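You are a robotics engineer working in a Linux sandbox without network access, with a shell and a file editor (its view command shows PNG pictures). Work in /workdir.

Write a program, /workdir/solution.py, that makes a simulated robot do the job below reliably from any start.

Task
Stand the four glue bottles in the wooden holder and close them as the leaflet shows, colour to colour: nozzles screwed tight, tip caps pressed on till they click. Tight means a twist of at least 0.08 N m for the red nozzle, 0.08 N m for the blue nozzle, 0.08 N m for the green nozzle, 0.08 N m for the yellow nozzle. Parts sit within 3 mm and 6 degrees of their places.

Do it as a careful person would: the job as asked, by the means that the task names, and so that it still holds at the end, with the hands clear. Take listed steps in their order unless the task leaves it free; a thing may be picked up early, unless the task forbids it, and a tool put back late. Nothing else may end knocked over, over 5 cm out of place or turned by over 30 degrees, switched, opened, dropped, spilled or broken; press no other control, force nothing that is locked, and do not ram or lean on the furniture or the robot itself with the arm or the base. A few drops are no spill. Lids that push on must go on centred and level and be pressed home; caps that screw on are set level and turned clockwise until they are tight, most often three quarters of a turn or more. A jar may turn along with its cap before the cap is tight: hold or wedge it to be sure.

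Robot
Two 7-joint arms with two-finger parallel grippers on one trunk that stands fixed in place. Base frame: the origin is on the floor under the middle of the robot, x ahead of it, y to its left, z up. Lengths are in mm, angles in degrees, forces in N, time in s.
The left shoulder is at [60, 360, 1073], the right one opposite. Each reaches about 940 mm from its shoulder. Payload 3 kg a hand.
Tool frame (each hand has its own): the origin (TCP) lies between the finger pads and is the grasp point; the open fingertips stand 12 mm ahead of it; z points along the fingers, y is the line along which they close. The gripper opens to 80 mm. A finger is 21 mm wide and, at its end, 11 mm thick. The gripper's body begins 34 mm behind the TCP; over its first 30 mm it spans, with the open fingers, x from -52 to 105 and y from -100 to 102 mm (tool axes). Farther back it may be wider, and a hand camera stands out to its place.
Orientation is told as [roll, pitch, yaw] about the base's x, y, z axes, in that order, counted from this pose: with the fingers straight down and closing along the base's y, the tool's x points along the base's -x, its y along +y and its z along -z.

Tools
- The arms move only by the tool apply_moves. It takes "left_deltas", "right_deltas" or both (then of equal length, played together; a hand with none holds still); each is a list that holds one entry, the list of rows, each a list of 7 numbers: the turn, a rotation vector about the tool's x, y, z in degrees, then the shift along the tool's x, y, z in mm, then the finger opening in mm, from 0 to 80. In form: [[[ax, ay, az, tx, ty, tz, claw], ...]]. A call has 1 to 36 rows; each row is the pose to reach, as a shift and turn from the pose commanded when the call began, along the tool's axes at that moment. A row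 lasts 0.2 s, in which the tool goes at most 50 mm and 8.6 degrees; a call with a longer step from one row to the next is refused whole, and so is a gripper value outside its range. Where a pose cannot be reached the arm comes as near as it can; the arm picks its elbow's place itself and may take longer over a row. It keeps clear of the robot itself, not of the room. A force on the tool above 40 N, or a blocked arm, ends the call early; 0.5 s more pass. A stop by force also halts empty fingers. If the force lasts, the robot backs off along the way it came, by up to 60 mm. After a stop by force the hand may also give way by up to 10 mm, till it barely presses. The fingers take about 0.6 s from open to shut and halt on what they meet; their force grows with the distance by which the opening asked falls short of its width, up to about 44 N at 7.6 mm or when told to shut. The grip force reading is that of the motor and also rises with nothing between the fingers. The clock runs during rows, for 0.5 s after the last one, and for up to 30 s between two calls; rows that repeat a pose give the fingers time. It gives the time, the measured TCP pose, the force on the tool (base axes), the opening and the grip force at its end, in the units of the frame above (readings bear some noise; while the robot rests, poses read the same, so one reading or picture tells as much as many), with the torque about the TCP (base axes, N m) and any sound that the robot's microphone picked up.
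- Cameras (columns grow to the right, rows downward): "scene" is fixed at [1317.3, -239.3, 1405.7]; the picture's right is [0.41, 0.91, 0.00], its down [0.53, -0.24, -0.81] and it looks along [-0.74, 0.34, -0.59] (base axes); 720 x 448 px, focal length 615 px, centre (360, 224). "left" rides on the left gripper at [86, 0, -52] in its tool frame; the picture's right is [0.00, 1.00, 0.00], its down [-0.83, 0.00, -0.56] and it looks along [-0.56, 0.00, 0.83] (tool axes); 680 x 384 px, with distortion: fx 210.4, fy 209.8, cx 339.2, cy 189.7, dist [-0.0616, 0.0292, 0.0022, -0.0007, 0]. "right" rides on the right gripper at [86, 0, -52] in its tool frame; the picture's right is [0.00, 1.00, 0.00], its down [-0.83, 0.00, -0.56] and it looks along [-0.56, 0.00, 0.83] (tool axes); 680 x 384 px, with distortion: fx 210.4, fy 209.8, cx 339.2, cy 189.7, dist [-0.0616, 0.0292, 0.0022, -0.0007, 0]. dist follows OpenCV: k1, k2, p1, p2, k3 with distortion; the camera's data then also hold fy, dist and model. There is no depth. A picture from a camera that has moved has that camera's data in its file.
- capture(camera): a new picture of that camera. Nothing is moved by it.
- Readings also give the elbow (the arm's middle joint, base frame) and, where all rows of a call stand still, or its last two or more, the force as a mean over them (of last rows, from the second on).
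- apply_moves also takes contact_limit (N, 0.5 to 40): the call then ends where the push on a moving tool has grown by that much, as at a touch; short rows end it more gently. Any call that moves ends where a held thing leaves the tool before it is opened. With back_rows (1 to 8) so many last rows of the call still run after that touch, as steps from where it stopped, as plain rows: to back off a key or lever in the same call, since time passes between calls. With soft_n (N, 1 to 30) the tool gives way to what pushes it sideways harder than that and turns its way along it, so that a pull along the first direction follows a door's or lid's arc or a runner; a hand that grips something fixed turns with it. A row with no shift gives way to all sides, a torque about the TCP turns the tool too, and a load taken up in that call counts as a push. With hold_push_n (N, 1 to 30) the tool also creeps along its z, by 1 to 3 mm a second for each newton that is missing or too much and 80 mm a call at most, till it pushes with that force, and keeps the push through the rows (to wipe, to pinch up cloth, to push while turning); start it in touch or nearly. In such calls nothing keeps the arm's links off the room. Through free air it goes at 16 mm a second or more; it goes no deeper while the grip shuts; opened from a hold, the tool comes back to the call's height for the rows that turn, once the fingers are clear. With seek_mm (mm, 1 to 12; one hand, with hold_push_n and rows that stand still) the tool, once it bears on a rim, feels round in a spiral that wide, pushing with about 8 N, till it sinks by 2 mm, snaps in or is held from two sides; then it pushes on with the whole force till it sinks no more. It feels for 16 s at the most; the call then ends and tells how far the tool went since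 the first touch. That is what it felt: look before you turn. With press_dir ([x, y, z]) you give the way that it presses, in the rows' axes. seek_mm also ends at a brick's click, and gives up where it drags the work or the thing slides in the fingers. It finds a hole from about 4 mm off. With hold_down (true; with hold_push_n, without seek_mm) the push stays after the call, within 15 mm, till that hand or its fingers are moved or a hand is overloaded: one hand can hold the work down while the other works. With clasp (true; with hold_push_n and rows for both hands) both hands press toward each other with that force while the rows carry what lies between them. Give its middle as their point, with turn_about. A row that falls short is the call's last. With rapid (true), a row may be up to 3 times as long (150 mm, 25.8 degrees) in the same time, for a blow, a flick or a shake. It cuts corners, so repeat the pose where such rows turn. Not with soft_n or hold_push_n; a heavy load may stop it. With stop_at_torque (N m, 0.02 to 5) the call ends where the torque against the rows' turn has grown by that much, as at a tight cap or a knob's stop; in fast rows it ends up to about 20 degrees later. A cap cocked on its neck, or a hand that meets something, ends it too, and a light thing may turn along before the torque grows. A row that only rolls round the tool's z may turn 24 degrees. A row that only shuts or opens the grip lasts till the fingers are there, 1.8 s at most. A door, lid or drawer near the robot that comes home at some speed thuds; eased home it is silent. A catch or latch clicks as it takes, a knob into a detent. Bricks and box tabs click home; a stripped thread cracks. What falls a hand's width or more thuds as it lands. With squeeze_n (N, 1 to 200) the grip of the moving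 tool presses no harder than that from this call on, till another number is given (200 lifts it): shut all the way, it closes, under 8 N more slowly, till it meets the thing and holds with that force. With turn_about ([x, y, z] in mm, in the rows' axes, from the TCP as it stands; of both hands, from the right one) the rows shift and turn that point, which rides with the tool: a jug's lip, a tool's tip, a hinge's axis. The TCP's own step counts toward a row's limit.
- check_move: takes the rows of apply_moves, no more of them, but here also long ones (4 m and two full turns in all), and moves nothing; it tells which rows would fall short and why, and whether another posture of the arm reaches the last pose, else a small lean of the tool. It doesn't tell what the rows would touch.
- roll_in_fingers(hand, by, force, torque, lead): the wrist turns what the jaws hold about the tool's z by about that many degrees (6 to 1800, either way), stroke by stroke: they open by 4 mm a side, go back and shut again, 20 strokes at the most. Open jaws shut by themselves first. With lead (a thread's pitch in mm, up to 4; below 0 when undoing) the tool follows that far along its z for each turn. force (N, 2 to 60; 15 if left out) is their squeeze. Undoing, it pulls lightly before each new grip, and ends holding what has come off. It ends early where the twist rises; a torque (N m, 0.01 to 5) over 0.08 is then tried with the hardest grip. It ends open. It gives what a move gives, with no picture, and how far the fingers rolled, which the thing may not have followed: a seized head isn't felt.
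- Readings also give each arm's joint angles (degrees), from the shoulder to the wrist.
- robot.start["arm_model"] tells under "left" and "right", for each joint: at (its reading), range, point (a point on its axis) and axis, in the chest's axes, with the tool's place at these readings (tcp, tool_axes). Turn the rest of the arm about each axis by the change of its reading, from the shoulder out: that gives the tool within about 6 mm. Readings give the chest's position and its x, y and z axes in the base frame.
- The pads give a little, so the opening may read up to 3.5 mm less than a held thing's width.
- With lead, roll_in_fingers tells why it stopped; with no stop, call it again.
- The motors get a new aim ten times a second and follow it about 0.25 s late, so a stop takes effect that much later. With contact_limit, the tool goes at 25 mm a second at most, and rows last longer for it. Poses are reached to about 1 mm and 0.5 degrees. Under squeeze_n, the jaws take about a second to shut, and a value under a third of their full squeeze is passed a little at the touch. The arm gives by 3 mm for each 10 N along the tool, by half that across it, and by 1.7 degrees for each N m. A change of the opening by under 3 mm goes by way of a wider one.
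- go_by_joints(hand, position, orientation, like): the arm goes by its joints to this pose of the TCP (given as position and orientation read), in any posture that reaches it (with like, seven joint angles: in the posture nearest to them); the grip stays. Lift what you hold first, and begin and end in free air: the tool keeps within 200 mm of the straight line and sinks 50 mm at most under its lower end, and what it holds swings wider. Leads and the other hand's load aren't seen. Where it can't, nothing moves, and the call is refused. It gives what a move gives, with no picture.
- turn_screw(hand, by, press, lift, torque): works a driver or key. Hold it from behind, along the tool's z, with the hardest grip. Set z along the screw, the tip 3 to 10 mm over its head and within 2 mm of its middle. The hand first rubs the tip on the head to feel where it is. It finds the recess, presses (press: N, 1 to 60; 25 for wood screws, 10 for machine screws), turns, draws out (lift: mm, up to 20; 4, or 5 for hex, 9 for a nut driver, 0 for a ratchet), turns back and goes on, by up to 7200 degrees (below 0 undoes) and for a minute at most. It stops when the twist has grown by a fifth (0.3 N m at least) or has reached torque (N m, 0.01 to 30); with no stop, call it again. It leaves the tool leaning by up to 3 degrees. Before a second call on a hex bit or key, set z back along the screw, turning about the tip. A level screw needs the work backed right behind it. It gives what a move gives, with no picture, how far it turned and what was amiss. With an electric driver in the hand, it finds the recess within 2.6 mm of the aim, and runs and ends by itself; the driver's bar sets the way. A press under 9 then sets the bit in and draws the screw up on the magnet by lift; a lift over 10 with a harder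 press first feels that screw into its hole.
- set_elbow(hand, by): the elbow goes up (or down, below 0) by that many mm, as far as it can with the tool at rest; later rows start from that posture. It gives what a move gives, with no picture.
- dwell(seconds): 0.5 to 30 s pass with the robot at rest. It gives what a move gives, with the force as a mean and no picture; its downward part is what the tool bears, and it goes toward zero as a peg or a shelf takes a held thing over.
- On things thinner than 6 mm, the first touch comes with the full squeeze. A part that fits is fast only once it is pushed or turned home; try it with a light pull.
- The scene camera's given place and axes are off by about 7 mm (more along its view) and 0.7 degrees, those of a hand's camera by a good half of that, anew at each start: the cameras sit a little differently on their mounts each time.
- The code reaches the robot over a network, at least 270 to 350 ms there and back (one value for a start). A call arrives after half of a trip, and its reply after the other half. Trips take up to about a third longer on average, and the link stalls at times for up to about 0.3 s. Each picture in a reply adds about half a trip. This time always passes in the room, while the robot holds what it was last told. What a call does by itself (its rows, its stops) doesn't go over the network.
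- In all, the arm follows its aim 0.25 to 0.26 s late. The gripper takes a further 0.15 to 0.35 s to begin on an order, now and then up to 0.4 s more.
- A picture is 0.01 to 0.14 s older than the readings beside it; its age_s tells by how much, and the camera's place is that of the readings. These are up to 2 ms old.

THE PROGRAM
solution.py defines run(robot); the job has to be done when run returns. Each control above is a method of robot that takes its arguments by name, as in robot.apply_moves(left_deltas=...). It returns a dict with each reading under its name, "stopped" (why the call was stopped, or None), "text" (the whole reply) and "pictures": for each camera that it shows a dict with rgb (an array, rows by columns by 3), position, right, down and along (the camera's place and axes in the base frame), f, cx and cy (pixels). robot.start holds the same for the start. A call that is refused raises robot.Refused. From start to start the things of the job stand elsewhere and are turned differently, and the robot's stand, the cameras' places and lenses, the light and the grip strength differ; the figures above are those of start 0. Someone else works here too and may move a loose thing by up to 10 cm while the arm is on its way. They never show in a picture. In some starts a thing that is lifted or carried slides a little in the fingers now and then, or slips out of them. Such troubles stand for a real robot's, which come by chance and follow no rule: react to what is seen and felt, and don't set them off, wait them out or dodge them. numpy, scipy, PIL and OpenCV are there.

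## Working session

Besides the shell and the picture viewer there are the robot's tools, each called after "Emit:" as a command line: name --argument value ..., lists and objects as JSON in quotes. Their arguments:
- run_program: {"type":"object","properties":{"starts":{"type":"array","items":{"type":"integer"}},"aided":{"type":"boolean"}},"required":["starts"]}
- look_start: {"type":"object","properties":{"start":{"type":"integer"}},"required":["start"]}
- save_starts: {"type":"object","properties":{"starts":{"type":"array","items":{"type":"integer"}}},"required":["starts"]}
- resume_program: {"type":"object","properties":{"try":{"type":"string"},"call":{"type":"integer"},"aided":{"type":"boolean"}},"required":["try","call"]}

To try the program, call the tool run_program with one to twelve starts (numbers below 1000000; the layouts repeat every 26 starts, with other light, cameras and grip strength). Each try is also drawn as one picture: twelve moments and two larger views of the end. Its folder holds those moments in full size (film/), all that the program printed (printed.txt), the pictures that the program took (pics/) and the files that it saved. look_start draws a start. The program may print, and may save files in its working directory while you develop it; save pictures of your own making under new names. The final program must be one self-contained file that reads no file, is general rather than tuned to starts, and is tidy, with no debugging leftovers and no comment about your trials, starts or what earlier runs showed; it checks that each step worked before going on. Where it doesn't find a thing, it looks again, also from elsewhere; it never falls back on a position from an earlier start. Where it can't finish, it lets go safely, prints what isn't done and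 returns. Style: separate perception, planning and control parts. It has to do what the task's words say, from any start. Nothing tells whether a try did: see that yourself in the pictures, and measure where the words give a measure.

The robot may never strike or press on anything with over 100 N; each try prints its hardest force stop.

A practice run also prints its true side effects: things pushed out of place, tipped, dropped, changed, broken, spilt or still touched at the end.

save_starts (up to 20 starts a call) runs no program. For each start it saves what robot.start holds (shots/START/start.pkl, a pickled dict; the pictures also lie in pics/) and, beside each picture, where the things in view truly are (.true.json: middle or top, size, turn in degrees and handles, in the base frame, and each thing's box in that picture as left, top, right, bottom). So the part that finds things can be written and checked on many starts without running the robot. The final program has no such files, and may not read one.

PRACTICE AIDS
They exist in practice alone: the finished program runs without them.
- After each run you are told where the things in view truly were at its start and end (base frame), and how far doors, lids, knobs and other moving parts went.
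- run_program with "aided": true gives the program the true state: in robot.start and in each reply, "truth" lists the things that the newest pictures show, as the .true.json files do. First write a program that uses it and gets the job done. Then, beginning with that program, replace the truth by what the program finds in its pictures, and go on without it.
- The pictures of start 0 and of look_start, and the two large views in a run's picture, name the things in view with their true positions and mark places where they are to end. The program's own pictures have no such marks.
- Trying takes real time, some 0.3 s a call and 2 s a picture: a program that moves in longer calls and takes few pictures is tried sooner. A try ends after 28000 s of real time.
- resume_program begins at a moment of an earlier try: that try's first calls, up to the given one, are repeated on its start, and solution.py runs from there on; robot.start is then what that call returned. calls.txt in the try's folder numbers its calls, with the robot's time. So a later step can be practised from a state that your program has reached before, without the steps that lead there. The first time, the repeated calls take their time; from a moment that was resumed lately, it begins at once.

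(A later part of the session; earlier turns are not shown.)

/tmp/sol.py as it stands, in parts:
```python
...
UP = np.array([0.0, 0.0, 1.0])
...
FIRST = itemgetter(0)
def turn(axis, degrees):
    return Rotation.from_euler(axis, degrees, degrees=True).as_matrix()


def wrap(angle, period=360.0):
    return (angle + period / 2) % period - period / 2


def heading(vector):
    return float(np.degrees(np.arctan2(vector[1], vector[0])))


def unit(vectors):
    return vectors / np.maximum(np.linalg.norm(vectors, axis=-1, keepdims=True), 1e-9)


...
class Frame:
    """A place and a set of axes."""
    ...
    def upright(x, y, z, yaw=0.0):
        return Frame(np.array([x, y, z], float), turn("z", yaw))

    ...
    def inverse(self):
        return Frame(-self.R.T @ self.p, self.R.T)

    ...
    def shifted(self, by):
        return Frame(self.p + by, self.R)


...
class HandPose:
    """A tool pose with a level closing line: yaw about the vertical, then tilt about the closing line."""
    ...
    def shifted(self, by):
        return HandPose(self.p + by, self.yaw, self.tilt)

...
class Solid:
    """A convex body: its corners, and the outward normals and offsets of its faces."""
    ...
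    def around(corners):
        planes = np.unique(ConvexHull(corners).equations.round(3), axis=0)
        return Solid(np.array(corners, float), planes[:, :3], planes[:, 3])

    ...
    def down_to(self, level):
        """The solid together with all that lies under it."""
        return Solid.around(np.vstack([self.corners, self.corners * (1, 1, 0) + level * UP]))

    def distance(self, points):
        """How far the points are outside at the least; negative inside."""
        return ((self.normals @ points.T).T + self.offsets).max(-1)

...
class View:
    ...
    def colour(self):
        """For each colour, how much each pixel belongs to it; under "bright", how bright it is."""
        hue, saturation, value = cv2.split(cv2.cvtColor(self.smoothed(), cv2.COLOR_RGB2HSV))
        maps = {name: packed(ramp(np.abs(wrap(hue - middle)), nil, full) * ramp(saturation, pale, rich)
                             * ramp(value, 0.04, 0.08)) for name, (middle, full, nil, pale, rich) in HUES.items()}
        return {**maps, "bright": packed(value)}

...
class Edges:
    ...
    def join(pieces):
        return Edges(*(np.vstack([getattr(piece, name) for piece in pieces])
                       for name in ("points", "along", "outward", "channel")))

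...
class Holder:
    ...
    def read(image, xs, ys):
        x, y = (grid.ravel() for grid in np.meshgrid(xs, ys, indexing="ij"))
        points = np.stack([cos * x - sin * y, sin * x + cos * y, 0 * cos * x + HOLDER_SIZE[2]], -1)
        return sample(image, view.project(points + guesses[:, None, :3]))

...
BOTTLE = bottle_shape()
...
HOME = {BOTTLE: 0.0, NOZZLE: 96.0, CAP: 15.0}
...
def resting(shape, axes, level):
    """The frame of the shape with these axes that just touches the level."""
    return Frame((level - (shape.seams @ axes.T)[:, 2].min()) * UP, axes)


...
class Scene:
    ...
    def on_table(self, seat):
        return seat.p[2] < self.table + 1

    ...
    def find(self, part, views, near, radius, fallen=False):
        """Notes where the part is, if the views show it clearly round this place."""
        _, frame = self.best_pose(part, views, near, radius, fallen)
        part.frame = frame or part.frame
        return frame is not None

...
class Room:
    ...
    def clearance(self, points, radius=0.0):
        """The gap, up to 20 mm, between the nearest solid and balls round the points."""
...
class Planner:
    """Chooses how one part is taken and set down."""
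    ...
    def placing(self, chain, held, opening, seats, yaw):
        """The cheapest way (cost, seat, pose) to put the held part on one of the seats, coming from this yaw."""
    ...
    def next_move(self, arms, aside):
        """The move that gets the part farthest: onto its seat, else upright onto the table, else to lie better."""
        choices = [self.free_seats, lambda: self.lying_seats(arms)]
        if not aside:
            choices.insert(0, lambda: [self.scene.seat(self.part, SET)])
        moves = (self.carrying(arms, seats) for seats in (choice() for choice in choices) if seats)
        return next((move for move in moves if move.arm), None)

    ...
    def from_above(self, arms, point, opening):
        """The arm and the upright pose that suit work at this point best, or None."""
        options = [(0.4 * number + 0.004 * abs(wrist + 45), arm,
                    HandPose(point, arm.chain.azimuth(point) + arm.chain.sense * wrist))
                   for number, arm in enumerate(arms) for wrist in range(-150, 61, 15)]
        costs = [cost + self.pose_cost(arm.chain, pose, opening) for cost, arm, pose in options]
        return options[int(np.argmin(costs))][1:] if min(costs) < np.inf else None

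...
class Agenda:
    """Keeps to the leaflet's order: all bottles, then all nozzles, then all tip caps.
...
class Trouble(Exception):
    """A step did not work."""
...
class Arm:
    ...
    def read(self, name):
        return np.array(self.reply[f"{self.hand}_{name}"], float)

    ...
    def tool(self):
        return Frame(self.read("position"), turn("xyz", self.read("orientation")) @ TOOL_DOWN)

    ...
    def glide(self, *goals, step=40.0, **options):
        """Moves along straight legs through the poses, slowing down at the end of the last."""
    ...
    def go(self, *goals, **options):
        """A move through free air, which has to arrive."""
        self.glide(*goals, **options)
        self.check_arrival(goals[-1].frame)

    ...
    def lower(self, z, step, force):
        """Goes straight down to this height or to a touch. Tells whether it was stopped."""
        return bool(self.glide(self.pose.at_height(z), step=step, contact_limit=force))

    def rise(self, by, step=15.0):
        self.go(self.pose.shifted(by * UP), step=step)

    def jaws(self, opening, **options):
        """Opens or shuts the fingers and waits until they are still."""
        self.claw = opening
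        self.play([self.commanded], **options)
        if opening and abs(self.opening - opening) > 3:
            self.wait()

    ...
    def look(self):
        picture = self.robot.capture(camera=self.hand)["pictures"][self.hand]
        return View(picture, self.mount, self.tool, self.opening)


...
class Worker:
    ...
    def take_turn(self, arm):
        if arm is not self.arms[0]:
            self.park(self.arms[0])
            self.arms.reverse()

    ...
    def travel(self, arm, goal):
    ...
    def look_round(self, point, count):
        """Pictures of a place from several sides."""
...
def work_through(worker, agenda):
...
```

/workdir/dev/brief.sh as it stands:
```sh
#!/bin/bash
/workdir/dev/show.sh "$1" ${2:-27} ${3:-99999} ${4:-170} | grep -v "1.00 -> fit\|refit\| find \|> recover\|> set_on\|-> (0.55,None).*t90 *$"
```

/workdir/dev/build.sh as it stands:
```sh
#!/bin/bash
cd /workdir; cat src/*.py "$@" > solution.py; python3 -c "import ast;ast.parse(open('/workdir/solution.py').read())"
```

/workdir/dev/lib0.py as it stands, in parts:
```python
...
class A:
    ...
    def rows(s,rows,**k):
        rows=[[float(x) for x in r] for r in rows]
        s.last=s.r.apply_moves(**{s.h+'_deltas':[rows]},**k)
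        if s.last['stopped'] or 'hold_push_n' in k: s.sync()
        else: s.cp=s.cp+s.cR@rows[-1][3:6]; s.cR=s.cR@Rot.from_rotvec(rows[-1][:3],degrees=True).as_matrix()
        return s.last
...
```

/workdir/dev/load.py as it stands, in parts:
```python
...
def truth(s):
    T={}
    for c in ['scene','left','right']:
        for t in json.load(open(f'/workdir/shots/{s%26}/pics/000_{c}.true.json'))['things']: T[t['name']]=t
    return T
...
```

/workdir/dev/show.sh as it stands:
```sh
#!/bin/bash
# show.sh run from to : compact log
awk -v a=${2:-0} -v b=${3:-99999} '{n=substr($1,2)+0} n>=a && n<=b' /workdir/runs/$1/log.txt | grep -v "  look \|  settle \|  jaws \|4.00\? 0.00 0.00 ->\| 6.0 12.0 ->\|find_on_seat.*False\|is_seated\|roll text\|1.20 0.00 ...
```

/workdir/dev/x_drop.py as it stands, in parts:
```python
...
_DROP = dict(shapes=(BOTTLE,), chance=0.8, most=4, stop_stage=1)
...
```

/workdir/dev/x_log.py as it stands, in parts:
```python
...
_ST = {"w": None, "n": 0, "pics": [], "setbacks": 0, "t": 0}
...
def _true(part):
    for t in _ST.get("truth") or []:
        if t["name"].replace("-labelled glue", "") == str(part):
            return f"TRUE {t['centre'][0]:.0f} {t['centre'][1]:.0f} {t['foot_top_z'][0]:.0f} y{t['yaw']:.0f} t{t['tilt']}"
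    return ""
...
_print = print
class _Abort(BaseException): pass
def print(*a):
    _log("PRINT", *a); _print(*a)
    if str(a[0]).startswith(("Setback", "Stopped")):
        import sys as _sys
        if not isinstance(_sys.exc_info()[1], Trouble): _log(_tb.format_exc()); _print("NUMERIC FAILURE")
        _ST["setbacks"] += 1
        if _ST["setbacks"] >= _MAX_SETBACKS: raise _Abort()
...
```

```bash
cd /workdir/dev; cat > q7.py <<'E'
"""offline: a bottle drops near its place; can the agenda get it into its pocket?"""
from p13 import *
def board_of(S,s):
    T=truth(s); t=T.get('glue bottle leaflet'); H=S.holder.frame
    if t: F=Frame.upright(*t['centre'][:2],740,t['yaw'] if abs(wrap(t['yaw']-H.yaw))<20 else H.yaw).shifted(0); v=-101
    else: F=H; v=240
    return Solid.around(F([(u,v+z*.57+w,z) for u in (-300,500) for z in (0,400) for w in (0,6)])).down_to(740)
def push_out(frame,shape,solids,most=80):
    for _ in range(most):
        pts=frame(shape.seams[::3]); d=[(s.distance(pts).min(),s) for s in solids]; g,s=min(d,key=FIRST)
        if g>0.3: return frame
        p=pts[s.distance(pts).argmin()]; side=np.abs(s.normals[:,2])<0.8; n=s.normals[side][(s.normals[side]@frame(shape.middle)+s.offsets[side]).argmax()]
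        frame=frame.shifted(unit(n*(1,1,0))*1.5)
    return None
def sample_drop(k):
    rng=np.random.default_rng(k); s=k%26; w=SimWorker(s); S=w.scene; S.boards=[board_of(S,s)]
    B=[p for p in S.parts.values() if p.shape is BOTTLE]
    if any(p.frame is None for p in S.parts.values()): 
        for key in [k_ for k_,p in S.parts.items() if p.frame is None]:
            p=S.parts[key]; p.frame=Frame.upright(*S.holder.frame((-200+30*p.stage,-190,0))); 
    i=rng.integers(4)
    for p in B[:i]: p.frame=S.seat(p,HOME); p.placed=p.done=True
    p=B[i]; o=p.frame
    while True:
        edge=rng.random()<0.25; th=o.yaw+(0 if edge else 90)+180*rng.integers(2)+rng.normal()*35
        R=turn('z',th+rng.normal()*20+90)@turn('x',90)@turn('z',90*edge); f=resting(BOTTLE,R,740.)
        c=o.p+turn('z',th)[:,0]*rng.uniform(45,110); f=f.shifted((c-f((0,0,53)))*(1,1,0))
        f=push_out(f,BOTTLE,S.holder.solids+S.boards+[x for b in B if b is not p for x in b.solids])
        if f is None: continue
        u,v,_=S.holder.frame.inverse(f((0,0,53)))
        if u>-225 and v>-205: break
    p.frame=f
    for q in S.parts.values():
        if q.shape is not BOTTLE and min(x.distance(q.frame(q.shape.seams)).min() for x in p.solids)<0:
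            q.frame=push_out(q.frame,q.shape,[x.down_to(740) for x in p.solids]) or q.frame
            q.frame=q.frame.shifted(unit((q.frame.p-f((0,0,53)))*(1,1,0))*rng.uniform(0,30))
    return w,p,edge
class Done(BaseException): pass
class SimWorker(FakeWorker):
    def step(w,p,aside):
        S=w.scene; pl=Planner(S,p); m=pl.next_move(w.arms,aside)
        if m is None: w.o.append(f'NONE[{p.colour[0]}{p.shape.kind[0]}]'); raise Trouble('x')
        held=m.grasp.pose.frame.inverse@p.frame
        _,seat,pose=pl.placing(m.arm.chain,held,m.grasp.opening,m.seats,m.grasp.pose.yaw)
        kind='lay' if seat.lean>45 else 'stand' if S.on_table(seat) else 'seat'
        w.o.append(f"{'ASIDE-'*aside}{kind}[{p.colour[0]}{p.shape.kind[0]} w{m.grasp.width:.0f} c{m.cost:.0f}]")
        p.frame=pose.frame@held if kind=='lay' else seat; p.placed=p.done=kind=='seat'
    def move_aside(w,p): w.step(p,True)
    def drag(w,p):
        d=Planner(w.scene,p).dragging(w.arms)
        if d is None: w.o.append('NODRAG'); raise Trouble('x')
        w.o.append(f'DRAG{np.linalg.norm(d[-1]):.0f}'); p.frame=p.frame.shifted(d[-1])
    def assemble(w,p):
        if p.shape is not BOTTLE: raise Done()
        for _ in range(4):
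            if not p.placed: w.step(p,False)
        if not p.placed: raise Trouble('x')
        if p is w.target: raise Done()
def one(k):
    w,p,edge=sample_drop(k); w.target=p; t=time.time(); sol.print=lambda *a:None; sol.MOST_SETBACKS=4; sol.FAILURES=(Trouble,)
    H=w.scene.holder.frame; where=f"{'edge' if edge else 'flat'} uv{H.inverse(p.frame((0,0,53)))[:2].round()} a{wrap(heading(p.frame.R[:,2])-H.yaw):.0f}"
    try: work_through(w,Agenda(w.scene,w.arms))
    except Done: pass
    return ' '.join(['OK  ' if p.done else 'FAIL',str(k),where,*w.o,'%.0fs'%(time.time()-t)])
if __name__=='__main__':
    from multiprocessing import Pool
    ks=range(int(sys.argv[1]),int(sys.argv[2])) if len(sys.argv)==3 else map(int,sys.argv[1].split(','))
    with Pool(2) as P:
        for r in P.imap(one,ks): print(r,flush=True)
E
export OMP_NUM_THREADS=1 OPENBLAS_NUM_THREADS=1; timeout 560 python3 q7.py 0 78 > /tmp/q7_a.txt 2>&1; grep -c OK /tmp/q7_a.txt; grep -v "^OK" /tmp/q7_a.txt | cut -c1-220; grep OK /tmp/q7_a.txt | head -30 | cut -c1-200
```

```text
56
FAIL 4 flat uv[167. 184.] a101 NONE[gb] NONE[gb] NONE[gb] NONE[gb] seat[yb w30 c0] 21s
FAIL 5 flat uv[ 45. 101.] a-110 NONE[gb] NONE[gb] NONE[gb] NONE[gb] seat[yb w30 c0] 25s
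FAIL 7 flat uv[-143.  -85.] a123 NONE[yb] NONE[yb] NONE[yb] NONE[yb] 28s
FAIL 10 edge uv[-101.  215.] a155 NONE[yb] NONE[yb] NONE[yb] NONE[yb] 20s
FAIL 11 flat uv[229. -67.] a-49 NONE[rb] NONE[rb] NONE[rb] NONE[rb] seat[bb w30 c0] seat[gb w30 c1] seat[yb w30 c1] 19s
FAIL 14 flat uv[-83. 108.] a-176 NONE[rb] NONE[rb] NONE[rb] NONE[rb] seat[bb w30 c1] seat[gb w30 c2] seat[yb w30 c1] 16s
FAIL 16 flat uv[-88. 203.] a149 NONE[gb] NONE[gb] NONE[gb] NONE[gb] seat[yb w30 c2] 21s
FAIL 27 flat uv[ 43. 147.] a6 NONE[rb] NONE[rb] NONE[rb] NONE[rb] seat[bb w30 c0] seat[gb w30 c4] seat[yb w30 c1] 12s
FAIL 31 edge uv[-59. 191.] a162 NONE[gb] NONE[gb] NONE[gb] NONE[gb] seat[yb w30 c0] 25s
FAIL 33 flat uv[ -11. -119.] a-9 NONE[yb] NONE[yb] NONE[yb] NONE[yb] 36s
FAIL 35 flat uv[44. 97.] a-68 NONE[rb] NONE[rb] NONE[rb] NONE[rb] seat[bb w30 c1] seat[gb w30 c1] seat[yb w30 c2] 25s
FAIL 37 flat uv[228.  19.] a65 NONE[rb] NONE[rb] NONE[rb] NONE[rb] seat[bb w30 c0] seat[gb w30 c1] seat[yb w30 c1] 23s
FAIL 38 edge uv[204. 209.] a78 NONE[rb] NONE[rb] NONE[rb] NONE[rb] seat[bb w30 c1] seat[gb w30 c2] seat[yb w30 c3] 28s
FAIL 48 flat uv[-169.  146.] a123 NONE[rb] NONE[rb] NONE[rb] NONE[rb] seat[bb w30 c0] seat[gb w30 c2] seat[yb w30 c2] 26s
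FAIL 50 flat uv[ 237. -159.] a-46 NONE[yb] NONE[yb] NONE[yb] NONE[yb] 24s
FAIL 51 flat uv[-193.  210.] a-154 NONE[bb] NONE[bb] NONE[bb] ASIDE-stand[rn w29 c2] NONE[bb] seat[gb w30 c0] seat[yb w30 c1] 25s
FAIL 58 flat uv[ 83. 116.] a153 NONE[gb] NONE[gb] NONE[gb] NONE[gb] seat[yb w30 c0] 35s
FAIL 65 flat uv[-13.  84.] a-142 NONE[rb] NONE[rb] NONE[rb] NONE[rb] seat[bb w30 c1] seat[gb w30 c1] seat[yb w30 c1] 20s
FAIL 66 flat uv[ -71. -117.] a152 NONE[yb] NONE[yb] NONE[yb] NONE[yb] 27s
FAIL 71 flat uv[ 45. 219.] a148 NONE[yb] NONE[yb] NONE[yb] NONE[yb] 27s
FAIL 73 flat uv[-73. -81.] a154 NONE[yb] NONE[yb] NONE[yb] NONE[yb] ASIDE-stand[bt w16 c2] 54s
FAIL 74 flat uv[-188.  -16.] a-71 NONE[rb] NONE[rb] NONE[rb] NONE[rb] seat[bb w30 c0] seat[gb w30 c2] seat[yb w30 c2] 7s
OK   0 flat uv[-184.   39.] a-113 stand[yb w22 c11] seat[yb w30 c2] 7s
OK   1 flat uv[-217.   34.] a-158 seat[bb w57 c5] 3s
OK   2 flat uv[-77.  97.] a-92 lay[yb w57 c1] stand[yb w57 c4] seat[yb w30 c1] 12s
OK   3 edge uv[ 47. 173.] a-171 seat[yb w30 c7] 3s
OK   6 flat uv[-96.  99.] a-87 lay[bb w57 c6] seat[bb w57 c5] 9s
OK   8 flat uv[   5. -102.] a-127 stand[gb w57 c6] seat[gb w30 c1] 4s
OK   9 flat uv[-147.   94.] a-66 lay[bb w57 c4] stand[bb w57 c6] seat[bb w30 c1] 11s
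OK   12 flat uv[ 32. 201.] a93 lay[gb w57 c2] stand[gb w57 c3] seat[gb w30 c1] 11s
OK   13 flat uv[  42. -174.] a-33 stand[yb w57 c4] seat[yb w30 c1] 5s
OK   15 edge uv[-209. -107.] a158 seat[yb w30 c5] 3s
OK   17 edge uv[ 86. 188.] a-39 lay[gb w30 c3] stand[gb w30 c5] seat[gb w30 c1] 9s
OK   18 flat uv[-76. -94.] a-32 stand[yb w22 c8] seat[yb w30 c2] 5s
OK   19 flat uv[  -1. -146.] a-72 seat[gb w57 c5] 3s
OK   20 flat uv[-198.  144.] a171 stand[yb w57 c3] seat[yb w30 c1] 6s
OK   21 flat uv[-94. -97.] a95 lay[bb w57 c6] stand[bb w57 c5] seat[bb w30 c1] 20s
OK   22 edge uv[143.  84.] a-142 lay[yb w30 c1] seat[yb w30 c6] 11s
OK   23 flat uv[ 47. 152.] a123 stand[rb w57 c6] seat[rb w30 c1] 5s
OK   24 flat uv[-216.   90.] a-144 seat[bb w57 c6] 3s
OK   25 edge uv[102. 134.] a-36 stand[gb w30 c5] seat[gb w30 c1] 6s
OK   26 edge uv[-23. 114.] a24 seat[yb w22 c7] 4s
OK   28 flat uv[150. -93.] a120 lay[gb w57 c2] stand[gb w57 c5] seat[gb w30 c1] 8s
OK   29 flat uv[ 95. 138.] a-93 stand[yb w57 c3] seat[yb w30 c1] 5s
OK   30 flat uv[-189.   25.] a-113 stand[rb w22 c10] seat[rb w30 c0] 6s
OK   32 flat uv[85. 96.] a-72 lay[yb w57 c2] seat[yb w57 c3] 11s
OK   34 flat uv[ 65. -94.] a120 stand[rb w57 c6] seat[rb w30 c0] 5s
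OK   36 flat uv[-194.   57.] a-123 stand[bb w22 c7] seat[bb w30 c1] 10s
OK   39 flat uv[  89. -148.] a-14 stand[yb w57 c5] seat[yb w30 c1] 6s
OK   40 flat uv[ 98. 202.] a123 lay[gb w57 c3] stand[gb w57 c4] seat[gb w30 c1] 15s
OK   41 flat uv[ 10. 207.] a103 lay[gb w57 c2] stand[gb w57 c5] seat[gb w30 c1] 14s
OK   42 flat uv[   2. -141.] a-140 stand[rb w57 c3] seat[rb w30 c0] 5s
```

```bash
cd /workdir; dev/brief.sh 025_start40 27 | grep -A22 "held thing" | head -40; echo; dev/show.sh 025_start47 27 | grep -B14 -A14 "PRINT Setback" | cut -c1-180; echo;  dev/show.sh 025_start48 27 | grep -B12 -A10 "PRINT Setback" | cut -c1-180
```

```text
#70 !! apply_moves t 157.6 None row 6 (left hand): the held thing left the tool; 
#70 PRINT Setback: the left hand did not arrive (row 6 (left hand): the held thing left the tool; ).
#73 > seek green bottle t=162.4
#85 best_pose green bottle [748.3 192.8 952.2] 280.0 -> (0.78,F[786.2 223.4 769. ]y-180l90.2) [2.5s]
#85 > assemble green bottle t=184.2
#85 next_move False -> M 5.4 left GH[805.2 238.1 769. ]y218t7.5w30 seat F[468.2 147.4 740. ]y135l90.0 [6.7s]
#89 > grip left green bottle GH[805.1 237.8 769. ]y218t7.5w30 t=203.7
#91 lower 769.0 3.0 5.0 -> False | [805. 237.5 768.9] F[ 1.8 -0.3 -0.7] op44.5 gf0.1 
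#93 > put_down t=212.3
#97 in_hand green bottle F[-23.5 -0. -3.2]y-178l82.4 -> F[-23.5 0.2 -3.1]y-178l82.8 world F[505.7 131.9 784.2]y130l89.7 
#99 lower 760.3 1.5 5.0 -> True | [506.2 155.2 768.9] F[ 0. -1.3 0.6] op29.7 gf25.6 row 7 
#101 next_move False -> M 3.8 left GH[506.2 205.7 768.5]y-270t30.0w30 seat F[594.4 -93.8 740. ]y90l0.0 [1.9s]
#105 > grip left green bottle GH[506. 206.2 768.5]y-270t30.0w30 t=236.5
#107 lower 768.5 3.0 5.0 -> False | [505.5 205.8 768.4] F[-0.1 -0.6 0.5] op44.5 gf0.1 
#109 > put_down t=245.5
#113 in_hand green bottle F[63.8 -0.3 36.7]y180l120.0 -> F[64.2 -0. 35.3]y-180l118.9 world F[533.8 215.9 757.1]y180l1.1 
#115 lower 805.3 1.5 5.0 -> True | [532.2 216.9 814. ] F[ 0. -0.1 0.9] op29.6 gf25.4 row 6 
#117 next_move False -> M 1.3 right GH[532. 217.1 826. ]y0t0.0w30 seat F[647. 59.7 748. ]y90l0.0 
#122 > grip right green bottle GH[531.3 217.2 826. ]y-0t0.0w30 t=276.5
#124 lower 826.0 3.0 5.0 -> False | [531.9 218.2 826.7] F[0.9 0.1 0.7] op45.4 gf0.0 
#130 in_hand green bottle F[ 0.8 0. 86.7]y-180l179.9 -> F[ 1.2 -0.6 86.9]y180l179.4 world F[647.7 58.5 793.6]y90l0.6 
#130 measure_seat green bottle -> F[646.6 59.6 748. ]y90l0.0 
#132 lower 827.9 1.5 5.0 -> True | [645.9 60. 834.4] F[ 0.6 -0.5 0. ] op29.1 gf25.6 row 27 
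#135 > assemble yellow bottle t=304.4

#248 > screw_tight yellow nozzle t=662.9
#252 refit yellow nozzle F[ 721.4 -142. 850.4]y43l0.0 0.50 3.0 -> fit F[ 721. -141.9 850.9]y43l0.0 a0.89 n73 
#255 lower 867.4 3.0 5.0 -> False | [ 721.2 -141.5 867.2] F[-0.7 0. 0.2] op43.7 gf0.0 
#256 roll 1100.0 -> the twist at the wrist rose to the torque asked for | [ 721.4 -141.9 862.6] F[-1. 0. 0.3] op43.8 gf0.0 the twist at the wrist rose to the torque asked for 
#259 refit yellow nozzle F[ 722.1 -142.1 850.9]y45l0.0 0.50 3.0 -> fit F[ 721.9 -141.7 844.3]y45l0.0 a0.89 n75 
#259 > assemble red tip cap t=736.7
#259 next_move False -> M 5.0 left GH[548.6 -58.1 757.7]y225t45.0w16 seat F[586.4 -6. 860.5]y45l0.0 
#264 refit red tip cap F[548.6 -58.1 740.4]y-5l0.0 4.0 -> fit F[548.7 -58.8 740.4]y-5l0.0 a0.81 n36 
#264 > grip left red tip cap GH[548.6 -58.4 757.7]y225t45.0w16 t=747.6
#266 lower 757.7 3.0 5.0 -> False | [548.5 -58.5 757.6] F[ 1.4 0. -0.8] op31.9 gf0.0 
#268 > set_on t=755.7
#272 in_hand red tip cap F[-12. 0.1 12.3]y59l135.1 -> F[-11.5 0.6 11.8]y59l135.1 world F[586.8 -7.1 895.7]y-5l0.0 
#272 refit red nozzle F[587.1 -6.7 844.5]y46l0.0 0.50 3.0 -> fit F[587. -6.7 845.1]y46l0.0 a0.35 n34 
#272 measure_seat red tip cap -> None 
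#272 PRINT Setback: the seat of the red tip cap is not as expected.
#272 > recover t=760.5
#274 > put_down t=764.0
#278 in_hand red tip cap F[-11.5 0.6 11.8]y59l135.1 -> F[-11.7 0.5 11.9]y59l135.1 world F[468.1 -68. 756.6]y-5l0.0 
#280 lower 749.1 1.5 5.0 -> True | [466.9 -66.9 757.3] F[0.2 0.2 0.4] op16.0 gf30.4 row 7 
#283 > assemble blue tip cap t=778.1
#283 next_move False -> M 0.4 left GH[663.5 102.9 756.4]y225t0.0w16 seat F[631.3 -51.4 860.1]y45l0.0 
#287 refit blue tip cap F[663.5 102.9 740.4]y-45l0.0 4.0 -> fit F[664.6 102.5 740.4]y-45l0.0 a1.00 n47 
#287 > grip left blue tip cap GH[664. 102.7 756.4]y225t0.0w16 t=785.1
#289 lower 756.4 3.0 5.0 -> False | [663.9 102.7 756.7] F[ 0.4 -0.7 0. ] op32.2 gf0.1 
#291 > set_on t=793.4
#295 in_hand blue tip cap F[ 0.1 0.1 16.3]y90l179.7 -> F[ 0.1 0.3 15.9]y90l179.7 world F[631.4 -51.7 895.3]y-45l0.2 
#295 refit blue nozzle F[632.1 -51.4 844.1]y47l0.0 0.50 3.0 -> fit F[632. -51.4 844.3]y47l0.0 a0.92 n77 
#295 measure_seat blue tip cap -> F[632. -51.4 860.3]y47l0.0 
#299 lower 869.3 1.5 5.0 -> True | [632. -52.1 876.1] F[-0.1 0.4 0.7] op15.5 gf29.8 row 19 

#227 refit red nozzle F[468.8 159. 843.6]y90l0.0 0.50 3.0 -> fit F[468.9 159.5 842.9]y90l0.0 a0.95 n73 
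#227 measure_seat red tip cap -> F[468.9 159.5 858.9]y90l0.0 
#231 lower 868.2 1.5 5.0 -> True | [470.1 159.7 875.4] F[-0.2 -0.9 1.4] op16.5 gf26.5 row 19 
#232 !! apply_moves t 695.2 snap row 11 (right hand): the force on the tool changed by as much as was asked; the commanded pose now lies on the row's line, as far along as the tool
#232 lower 863.4 1.00 14.0 -> True | [469.5 159.5 874.3] F[-0.7 0.9 1.7] op16.5 gf26.5 snap row 11 
#235 refit red nozzle F[469. 158.7 842.9]y91l0.0 0.50 3.0 -> fit F[469.1 159.1 843.1]y91l0.0 a1.00 n34 
#235 refit red tip cap F[469.1 159.1 859.1]y91l0.0 0.50 3.0 -> fit F[469.2 159.1 857.8]y91l0.0 a0.84 n32 
#235 > assemble blue tip cap t=698.3
#235 next_move False -> M 1.4 right GH[504.7 304.7 755.5]y60t-7.5w16 seat F[532.6 158.6 860.2]y91l0.0 [2.2s]
#239 refit blue tip cap F[504.7 304.7 739.5]y16l0.0 4.0 -> fit F[504.5 304.6 739.5]y16l0.0 a1.00 n48 
#239 > grip right blue tip cap GH[504.6 304.7 755.5]y60t-7.5w16 t=707.3
#241 lower 755.5 3.0 5.0 -> False | [504.5 303.9 756.3] F[0.6 0.8 0. ] op32.4 gf0.0 
#242 PRINT Setback: the fingers did not close on the blue tip cap.
#242 > recover t=714.4
#245 > seek blue tip cap t=719.1
#259 refit blue nozzle F[533. 159.6 844.2]y91l0.0 0.50 3.0 -> fit F[533. 159.7 844.1]y91l0.0 a0.91 n117 
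#259 refit blue tip cap F[533. 159.7 860.1]y91l0.0 0.50 3.0 -> fit F[532.8 159.8 858. ]y91l0.0 a0.07 n88 
#259 best_pose blue tip cap [504.7 304.4 752.5] 280.0 -> (0.89,F[539.3 344.6 739.5]y16l0.0) [1.6s]
#259 > assemble green tip cap t=747.7
#259 next_move False -> M 0.5 left GH[715.6 11.6 755.5]y-15t0.0w16 seat F[597. 159.9 859.1]y87l0.0 
#263 refit green tip cap F[715.6 11.6 739.5]y24l0.0 4.0 -> fit F[716. 12.3 739.5]y24l0.0 a1.00 n48 
#263 > grip left green tip cap GH[715.8 12. 755.5]y-15t0.0w16 t=758.5
#265 lower 755.5 3.0 5.0 -> False | [715. 11.5 755.8] F[ 0.4 -0.3 0.3] op31.5 gf0.0 
```

```bash
cd /workdir; cat > dev/x_drag.py <<'E'

# ---- dev only: does a lying bottle follow pressing fingertips?
_next3 = Agenda.next_step
def _next4(self):
    w = _ST["w"]; scene = w.scene
    for part in scene.parts.values():
        if part.shape is BOTTLE and part.fallen:
            for k, (force, mode, opening) in enumerate(((4, "pos", 0.0), (8, "hold", 0.0), (15, "hold", 0.0), (3, "hold", 0.0))):
                pl = Planner(scene, part)
                top = part.frame(BOTTLE.seams)[:, 2].max()
                point = part.frame((0, 0, 45.0)) * (1, 1, 0) + (top + 12) * UP
                ways = [turn("z", heading(part.frame.R[:, 2]) + a)[:, 0] for a in ((0, 180) if top > 785 else (0, 90, 180, 270))]
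                way = max(ways, key=lambda d: pl.room.clearance(part.frame(BOTTLE.seams) + 25 * d) - 0.01 * np.linalg.norm(point + 25 * d - scene.holder.frame.p))
                ch = pl.from_above(w.arms, point + 12 * way, 0.0)
                if not ch: _print("no pose"); break
                arm, pose = ch; pose = HandPose(point, pose.yaw)
                w.take_turn(arm); arm.claw = 60.0
                w.travel(arm, pose.shifted(45 * UP)); arm.look(); t0 = _true(part)
                arm.jaws(0.0, squeeze_n=15.0)
                arm.go(pose.shifted(6 * UP), step=8.0); arm.lower(pose.p[2] - 10, 1.0, force)
                z = arm.tool.p[2]; p0 = arm.tool.p
                r = arm.glide(arm.pose.shifted(25 * way), step=3.0, **({"hold_push_n": force} if mode == "hold" else {}))
                f = arm.read("force"); arm.commanded = arm.tool; moved = arm.tool.p - p0
                arm.rise(45.0); arm.jaws(60.0); v = arm.look()
                _print(force, mode, "top", round(top), "z", round(z - 12), "hand moved", moved, "F", f, r and r[:40], "|", t0, "->", _true(part))
                if not scene.find(part, [v] + w.look_round(part.frame.p, 2), part.frame.p, 160.0, True): break
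            raise _Abort()
    return _next3(self)
Agenda.next_step = _next4
_DROP.update(chance=1.0)
E
dev/build.sh dev/x_log.py dev/x_drop.py dev/x_drag.py
```

```text
(no output)
```

Emit:
run_program --starts '[2,3,5,9]' --aided true

```text
start 2: the program ran to its end; ended at 523 s after 252 calls; force stops 0; side effects: none; picture: runs/026_start2/film.png
truly, at the start (base frame, mm): red-labelled glue bottle middle [738.0, 18.0, 793.0], turned -38.0 degrees; blue-labelled glue bottle middle [630.0, 45.0, 793.0], turned -47.0 degrees; green-labelled glue bottle middle [636.0, -275.0, 793.0], turned -176.0 degrees; yellow-labelled glue bottle middle [571.0, 112.0, 793.0], turned -164.0 degrees; red nozzle middle [784.0, -120.0, 757.0], turned -179.0 degrees; red tip cap middle [692.0, -6.0, 752.0], turned 9.0 degrees; blue nozzle middle [491.0, -131.0, 757.0], turned -124.0 degrees; blue tip cap middle [503.0, -220.0, 752.0], turned -162.0 degrees; green nozzle middle [401.0, -115.0, 757.0], turned -39.0 degrees; green tip cap middle [493.0, 84.0, 752.0], turned 21.0 degrees; yellow nozzle middle [424.0, -162.0, 757.0], turned -26.0 degrees; yellow tip cap middle [574.0, -240.0, 752.0], turned -107.0 degrees; white pouch bundle middle [693.0, -346.0, 748.0], turned -42.0 degrees; glue bottle leaflet middle [841.0, 164.0, 873.0], turned -50.0 degrees; yellow pouch bundle middle [788.0, -251.0, 748.0], turned -49.0 degrees; pink pouch bundle middle [884.0, -155.0, 748.0], turned -43.0 degrees
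truly, at the end (base frame, mm): red-labelled glue bottle middle [515.0, -7.0, 801.0], turned 45.0 degrees; blue-labelled glue bottle middle [562.0, -52.0, 801.0], turned -135.0 degrees; green-labelled glue bottle middle [606.0, -97.0, 801.0], turned 44.0 degrees; yellow-labelled glue bottle middle [651.0, -141.0, 801.0], turned 45.0 degrees; red nozzle middle [784.0, -120.0, 757.0], turned -179.0 degrees; red tip cap middle [692.0, -6.0, 752.0], turned 9.0 degrees; blue nozzle middle [491.0, -131.0, 757.0], turned -124.0 degrees; blue tip cap middle [503.0, -220.0, 752.0], turned -162.0 degrees; green nozzle middle [401.0, -115.0, 757.0], turned -39.0 degrees; green tip cap middle [493.0, 84.0, 752.0], turned 21.0 degrees; yellow nozzle middle [424.0, -162.0, 757.0], turned -26.0 degrees; yellow tip cap middle [574.0, -240.0, 752.0], turned -107.0 degrees
Setback: dropped on purpose.
Setback: dropped on purpose.
Setback: dropped on purpose.
Setback: dropped on purpose.
stage done
aborted

start 3: the program ran to its end; ended at 833 s after 382 calls; force stops 0; side effects: refill blue was dropped, not set down; refill green was dropped, not set down; refill yellow was dropped, not set down; picture: runs/026_start3/film.png
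truly, at the start (base frame, mm): red-labelled glue bottle middle [594.0, 188.0, 793.0], turned 7.0 degrees; blue-labelled glue bottle middle [394.0, 197.0, 793.0], turned 136.0 degrees; green-labelled glue bottle middle [693.0, 157.0, 793.0], turned 67.0 degrees; yellow-labelled glue bottle middle [613.0, 252.0, 793.0], turned -174.0 degrees; red nozzle middle [464.0, 214.0, 757.0], turned -158.0 degrees; red tip cap middle [400.0, -109.0, 752.0], turned -138.0 degrees; blue nozzle middle [523.0, 171.0, 757.0], turned -81.0 degrees; blue tip cap middle [439.0, -33.0, 752.0], turned 134.0 degrees; green nozzle middle [335.0, 263.0, 757.0], turned -108.0 degrees; green tip cap middle [580.0, -39.0, 752.0], turned -104.0 degrees; yellow nozzle middle [465.0, 139.0, 757.0], turned -126.0 degrees; yellow tip cap middle [525.0, -30.0, 752.0], turned -8.0 degrees; glue bottle leaflet middle [535.0, 404.0, 873.0], turned -2.0 degrees; white pouch bundle middle [785.0, -55.0, 748.0], turned 3.0 degrees; yellow pouch bundle middle [785.0, 80.0, 748.0], turned -4.0 degrees; pink pouch bundle middle [785.0, 215.0, 748.0], turned 2.0 degrees
truly, at the end (base frame, mm): red-labelled glue bottle middle [420.0, 60.0, 801.0], turned 90.0 degrees; blue-labelled glue bottle middle [483.0, 59.0, 801.0], turned -90.0 degrees; green-labelled glue bottle middle [762.0, 38.0, 755.0], turned -96.0 degrees; yellow-labelled glue bottle middle [612.0, 252.0, 793.0], turned -173.0 degrees; red nozzle middle [464.0, 214.0, 757.0], turned -158.0 degrees; red tip cap middle [400.0, -109.0, 752.0], turned -138.0 degrees; blue nozzle middle [523.0, 171.0, 757.0], turned -81.0 degrees; blue tip cap middle [439.0, -33.0, 752.0], turned 134.0 degrees; green nozzle middle [335.0, 263.0, 757.0],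 turned -108.0 degrees; green tip cap middle [580.0, -39.0, 752.0], turned -104.0 degrees; yellow nozzle middle [465.0, 139.0, 757.0], turned -126.0 degrees; yellow tip cap middle [525.0, -30.0, 752.0], turned -8.0 degrees
Setback: dropped on purpose.
Setback: dropped on purpose.
Setback: dropped on purpose.
Setback: dropped on purpose.
Setback: the right hand did not arrive (stopped in row 6 (right hand): the held thing left the tool; the commanded pose is now the measured one).
4 pos top 772 z 770 hand moved [24.4 -2.5  0.1] F [-0.4 -0.3  0.2] None | TRUE 734 18 740 y-96 t90 -> TRUE 735 17 740 y-95 t90
8 hold top 772 z 770 hand moved [24.1 -4.2  0.1] F [-3.3  0.3  8.7] None | TRUE 735 17 740 y-95 t90 -> TRUE 760 12 740 y-95 t90
Stopped: the left hand did not arrive (out of reach).
Not done: green bottle, yellow bottle, red nozzle, blue nozzle, green nozzle, yellow nozzle, red tip cap, blue tip cap, green tip cap, yellow tip cap.

start 5: the program ran to its end; ended at 506 s after 230 calls; force stops 0; side effects: none; picture: runs/026_start5/film.png
truly, at the start (base frame, mm): red-labelled glue bottle middle [772.0, 41.0, 793.0], turned 129.0 degrees; blue-labelled glue bottle middle [562.0, 15.0, 793.0], turned -60.0 degrees; green-labelled glue bottle middle [682.0, 306.0, 793.0], turned -20.0 degrees; yellow-labelled glue bottle middle [601.0, 305.0, 793.0], turned 36.0 degrees; red nozzle middle [530.0, 240.0, 757.0], turned -47.0 degrees; red tip cap middle [766.0, 325.0, 752.0], turned 14.0 degrees; blue nozzle middle [796.0, 253.0, 757.0], turned -51.0 degrees; blue tip cap middle [687.0, 50.0, 752.0], turned -155.0 degrees; green nozzle middle [542.0, 83.0, 757.0], turned 89.0 degrees; green tip cap middle [443.0, 236.0, 752.0], turned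 -151.0 degrees; yellow nozzle middle [660.0, -28.0, 757.0], turned -164.0 degrees; yellow tip cap middle [715.0, -28.0, 752.0], turned -112.0 degrees; glue bottle leaflet middle [656.0, 500.0, 873.0], turned 2.0 degrees
truly, at the end (base frame, mm): red-labelled glue bottle middle [519.0, 159.0, 801.0], turned 91.0 degrees; blue-labelled glue bottle middle [582.0, 161.0, 801.0], turned 90.0 degrees; green-labelled glue bottle middle [647.0, 160.0, 801.0], turned 90.0 degrees; yellow-labelled glue bottle middle [710.0, 160.0, 801.0], turned 90.0 degrees; red nozzle middle [530.0, 240.0, 757.0], turned -47.0 degrees; red tip cap middle [766.0, 325.0, 752.0], turned 14.0 degrees; blue nozzle middle [796.0, 253.0, 757.0], turned -51.0 degrees; blue tip cap middle [687.0, 50.0, 752.0], turned -155.0 degrees; green nozzle middle [542.0, 83.0, 757.0], turned 89.0 degrees; green tip cap middle [443.0, 236.0, 752.0], turned -151.0 degrees; yellow nozzle middle [660.0, -28.0, 757.0], turned -164.0 degrees; yellow tip cap middle [715.0, -28.0, 752.0], turned -112.0 degrees
Setback: dropped on purpose.
Setback: dropped on purpose.
Setback: dropped on purpose.
Setback: dropped on purpose.
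stage done
aborted

start 9: the program ran to its end; ended at 704 s after 337 calls; force stops 0; side effects: none; picture: runs/026_start9/film.png
truly, at the start (base frame, mm): red-labelled glue bottle middle [656.0, 175.0, 793.0], turned 147.0 degrees; blue-labelled glue bottle middle [454.0, 228.0, 793.0], turned 69.0 degrees; green-labelled glue bottle middle [572.0, 157.0, 793.0], turned 125.0 degrees; yellow-labelled glue bottle middle [621.0, 260.0, 793.0], turned 177.0 degrees; red nozzle middle [439.0, -8.0, 757.0], turned -105.0 degrees; red tip cap middle [669.0, -40.0, 752.0], turned 177.0 degrees; blue nozzle middle [718.0, -71.0, 757.0], turned 139.0 degrees; blue tip cap middle [653.0, -89.0, 752.0], turned 106.0 degrees; green nozzle middle [812.0, -71.0, 757.0], turned 58.0 degrees; green tip cap middle [488.0, -94.0, 752.0], turned -133.0 degrees; yellow nozzle middle [539.0, 271.0, 757.0], turned -76.0 degrees; yellow tip cap middle [493.0, -13.0, 752.0], turned 94.0 degrees; glue bottle leaflet middle [611.0, 420.0, 873.0], turned 2.0 degrees; white pouch bundle middle [885.0, -55.0, 748.0], turned 3.0 degrees
truly, at the end (base frame, mm): red-labelled glue bottle middle [519.0, 60.0, 801.0], turned 90.0 degrees; blue-labelled glue bottle middle [583.0, 60.0, 801.0], turned 90.0 degrees; green-labelled glue bottle middle [647.0, 60.0, 801.0], turned -89.0 degrees; yellow-labelled glue bottle middle [711.0, 61.0, 801.0], turned 90.0 degrees; red nozzle middle [439.0, -8.0, 757.0], turned -105.0 degrees; red tip cap middle [669.0, -40.0, 752.0], turned 177.0 degrees; blue nozzle middle [718.0, -71.0, 757.0], turned 139.0 degrees; blue tip cap middle [653.0, -89.0, 752.0], turned 106.0 degrees; green nozzle middle [812.0, -71.0, 757.0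], turned 58.0 degrees; green tip cap middle [488.0, -94.0, 752.0], turned -133.0 degrees; yellow nozzle middle [539.0, 271.0, 757.0], turned -76.0 degrees; yellow tip cap middle [493.0, -13.0, 752.0], turned 94.0 degrees
Setback: dropped on purpose.
Setback: dropped on purpose.
Setback: dropped on purpose.
Setback: dropped on purpose.
Setback: the seat of the blue bottle is not as expected.
stage done
aborted
```

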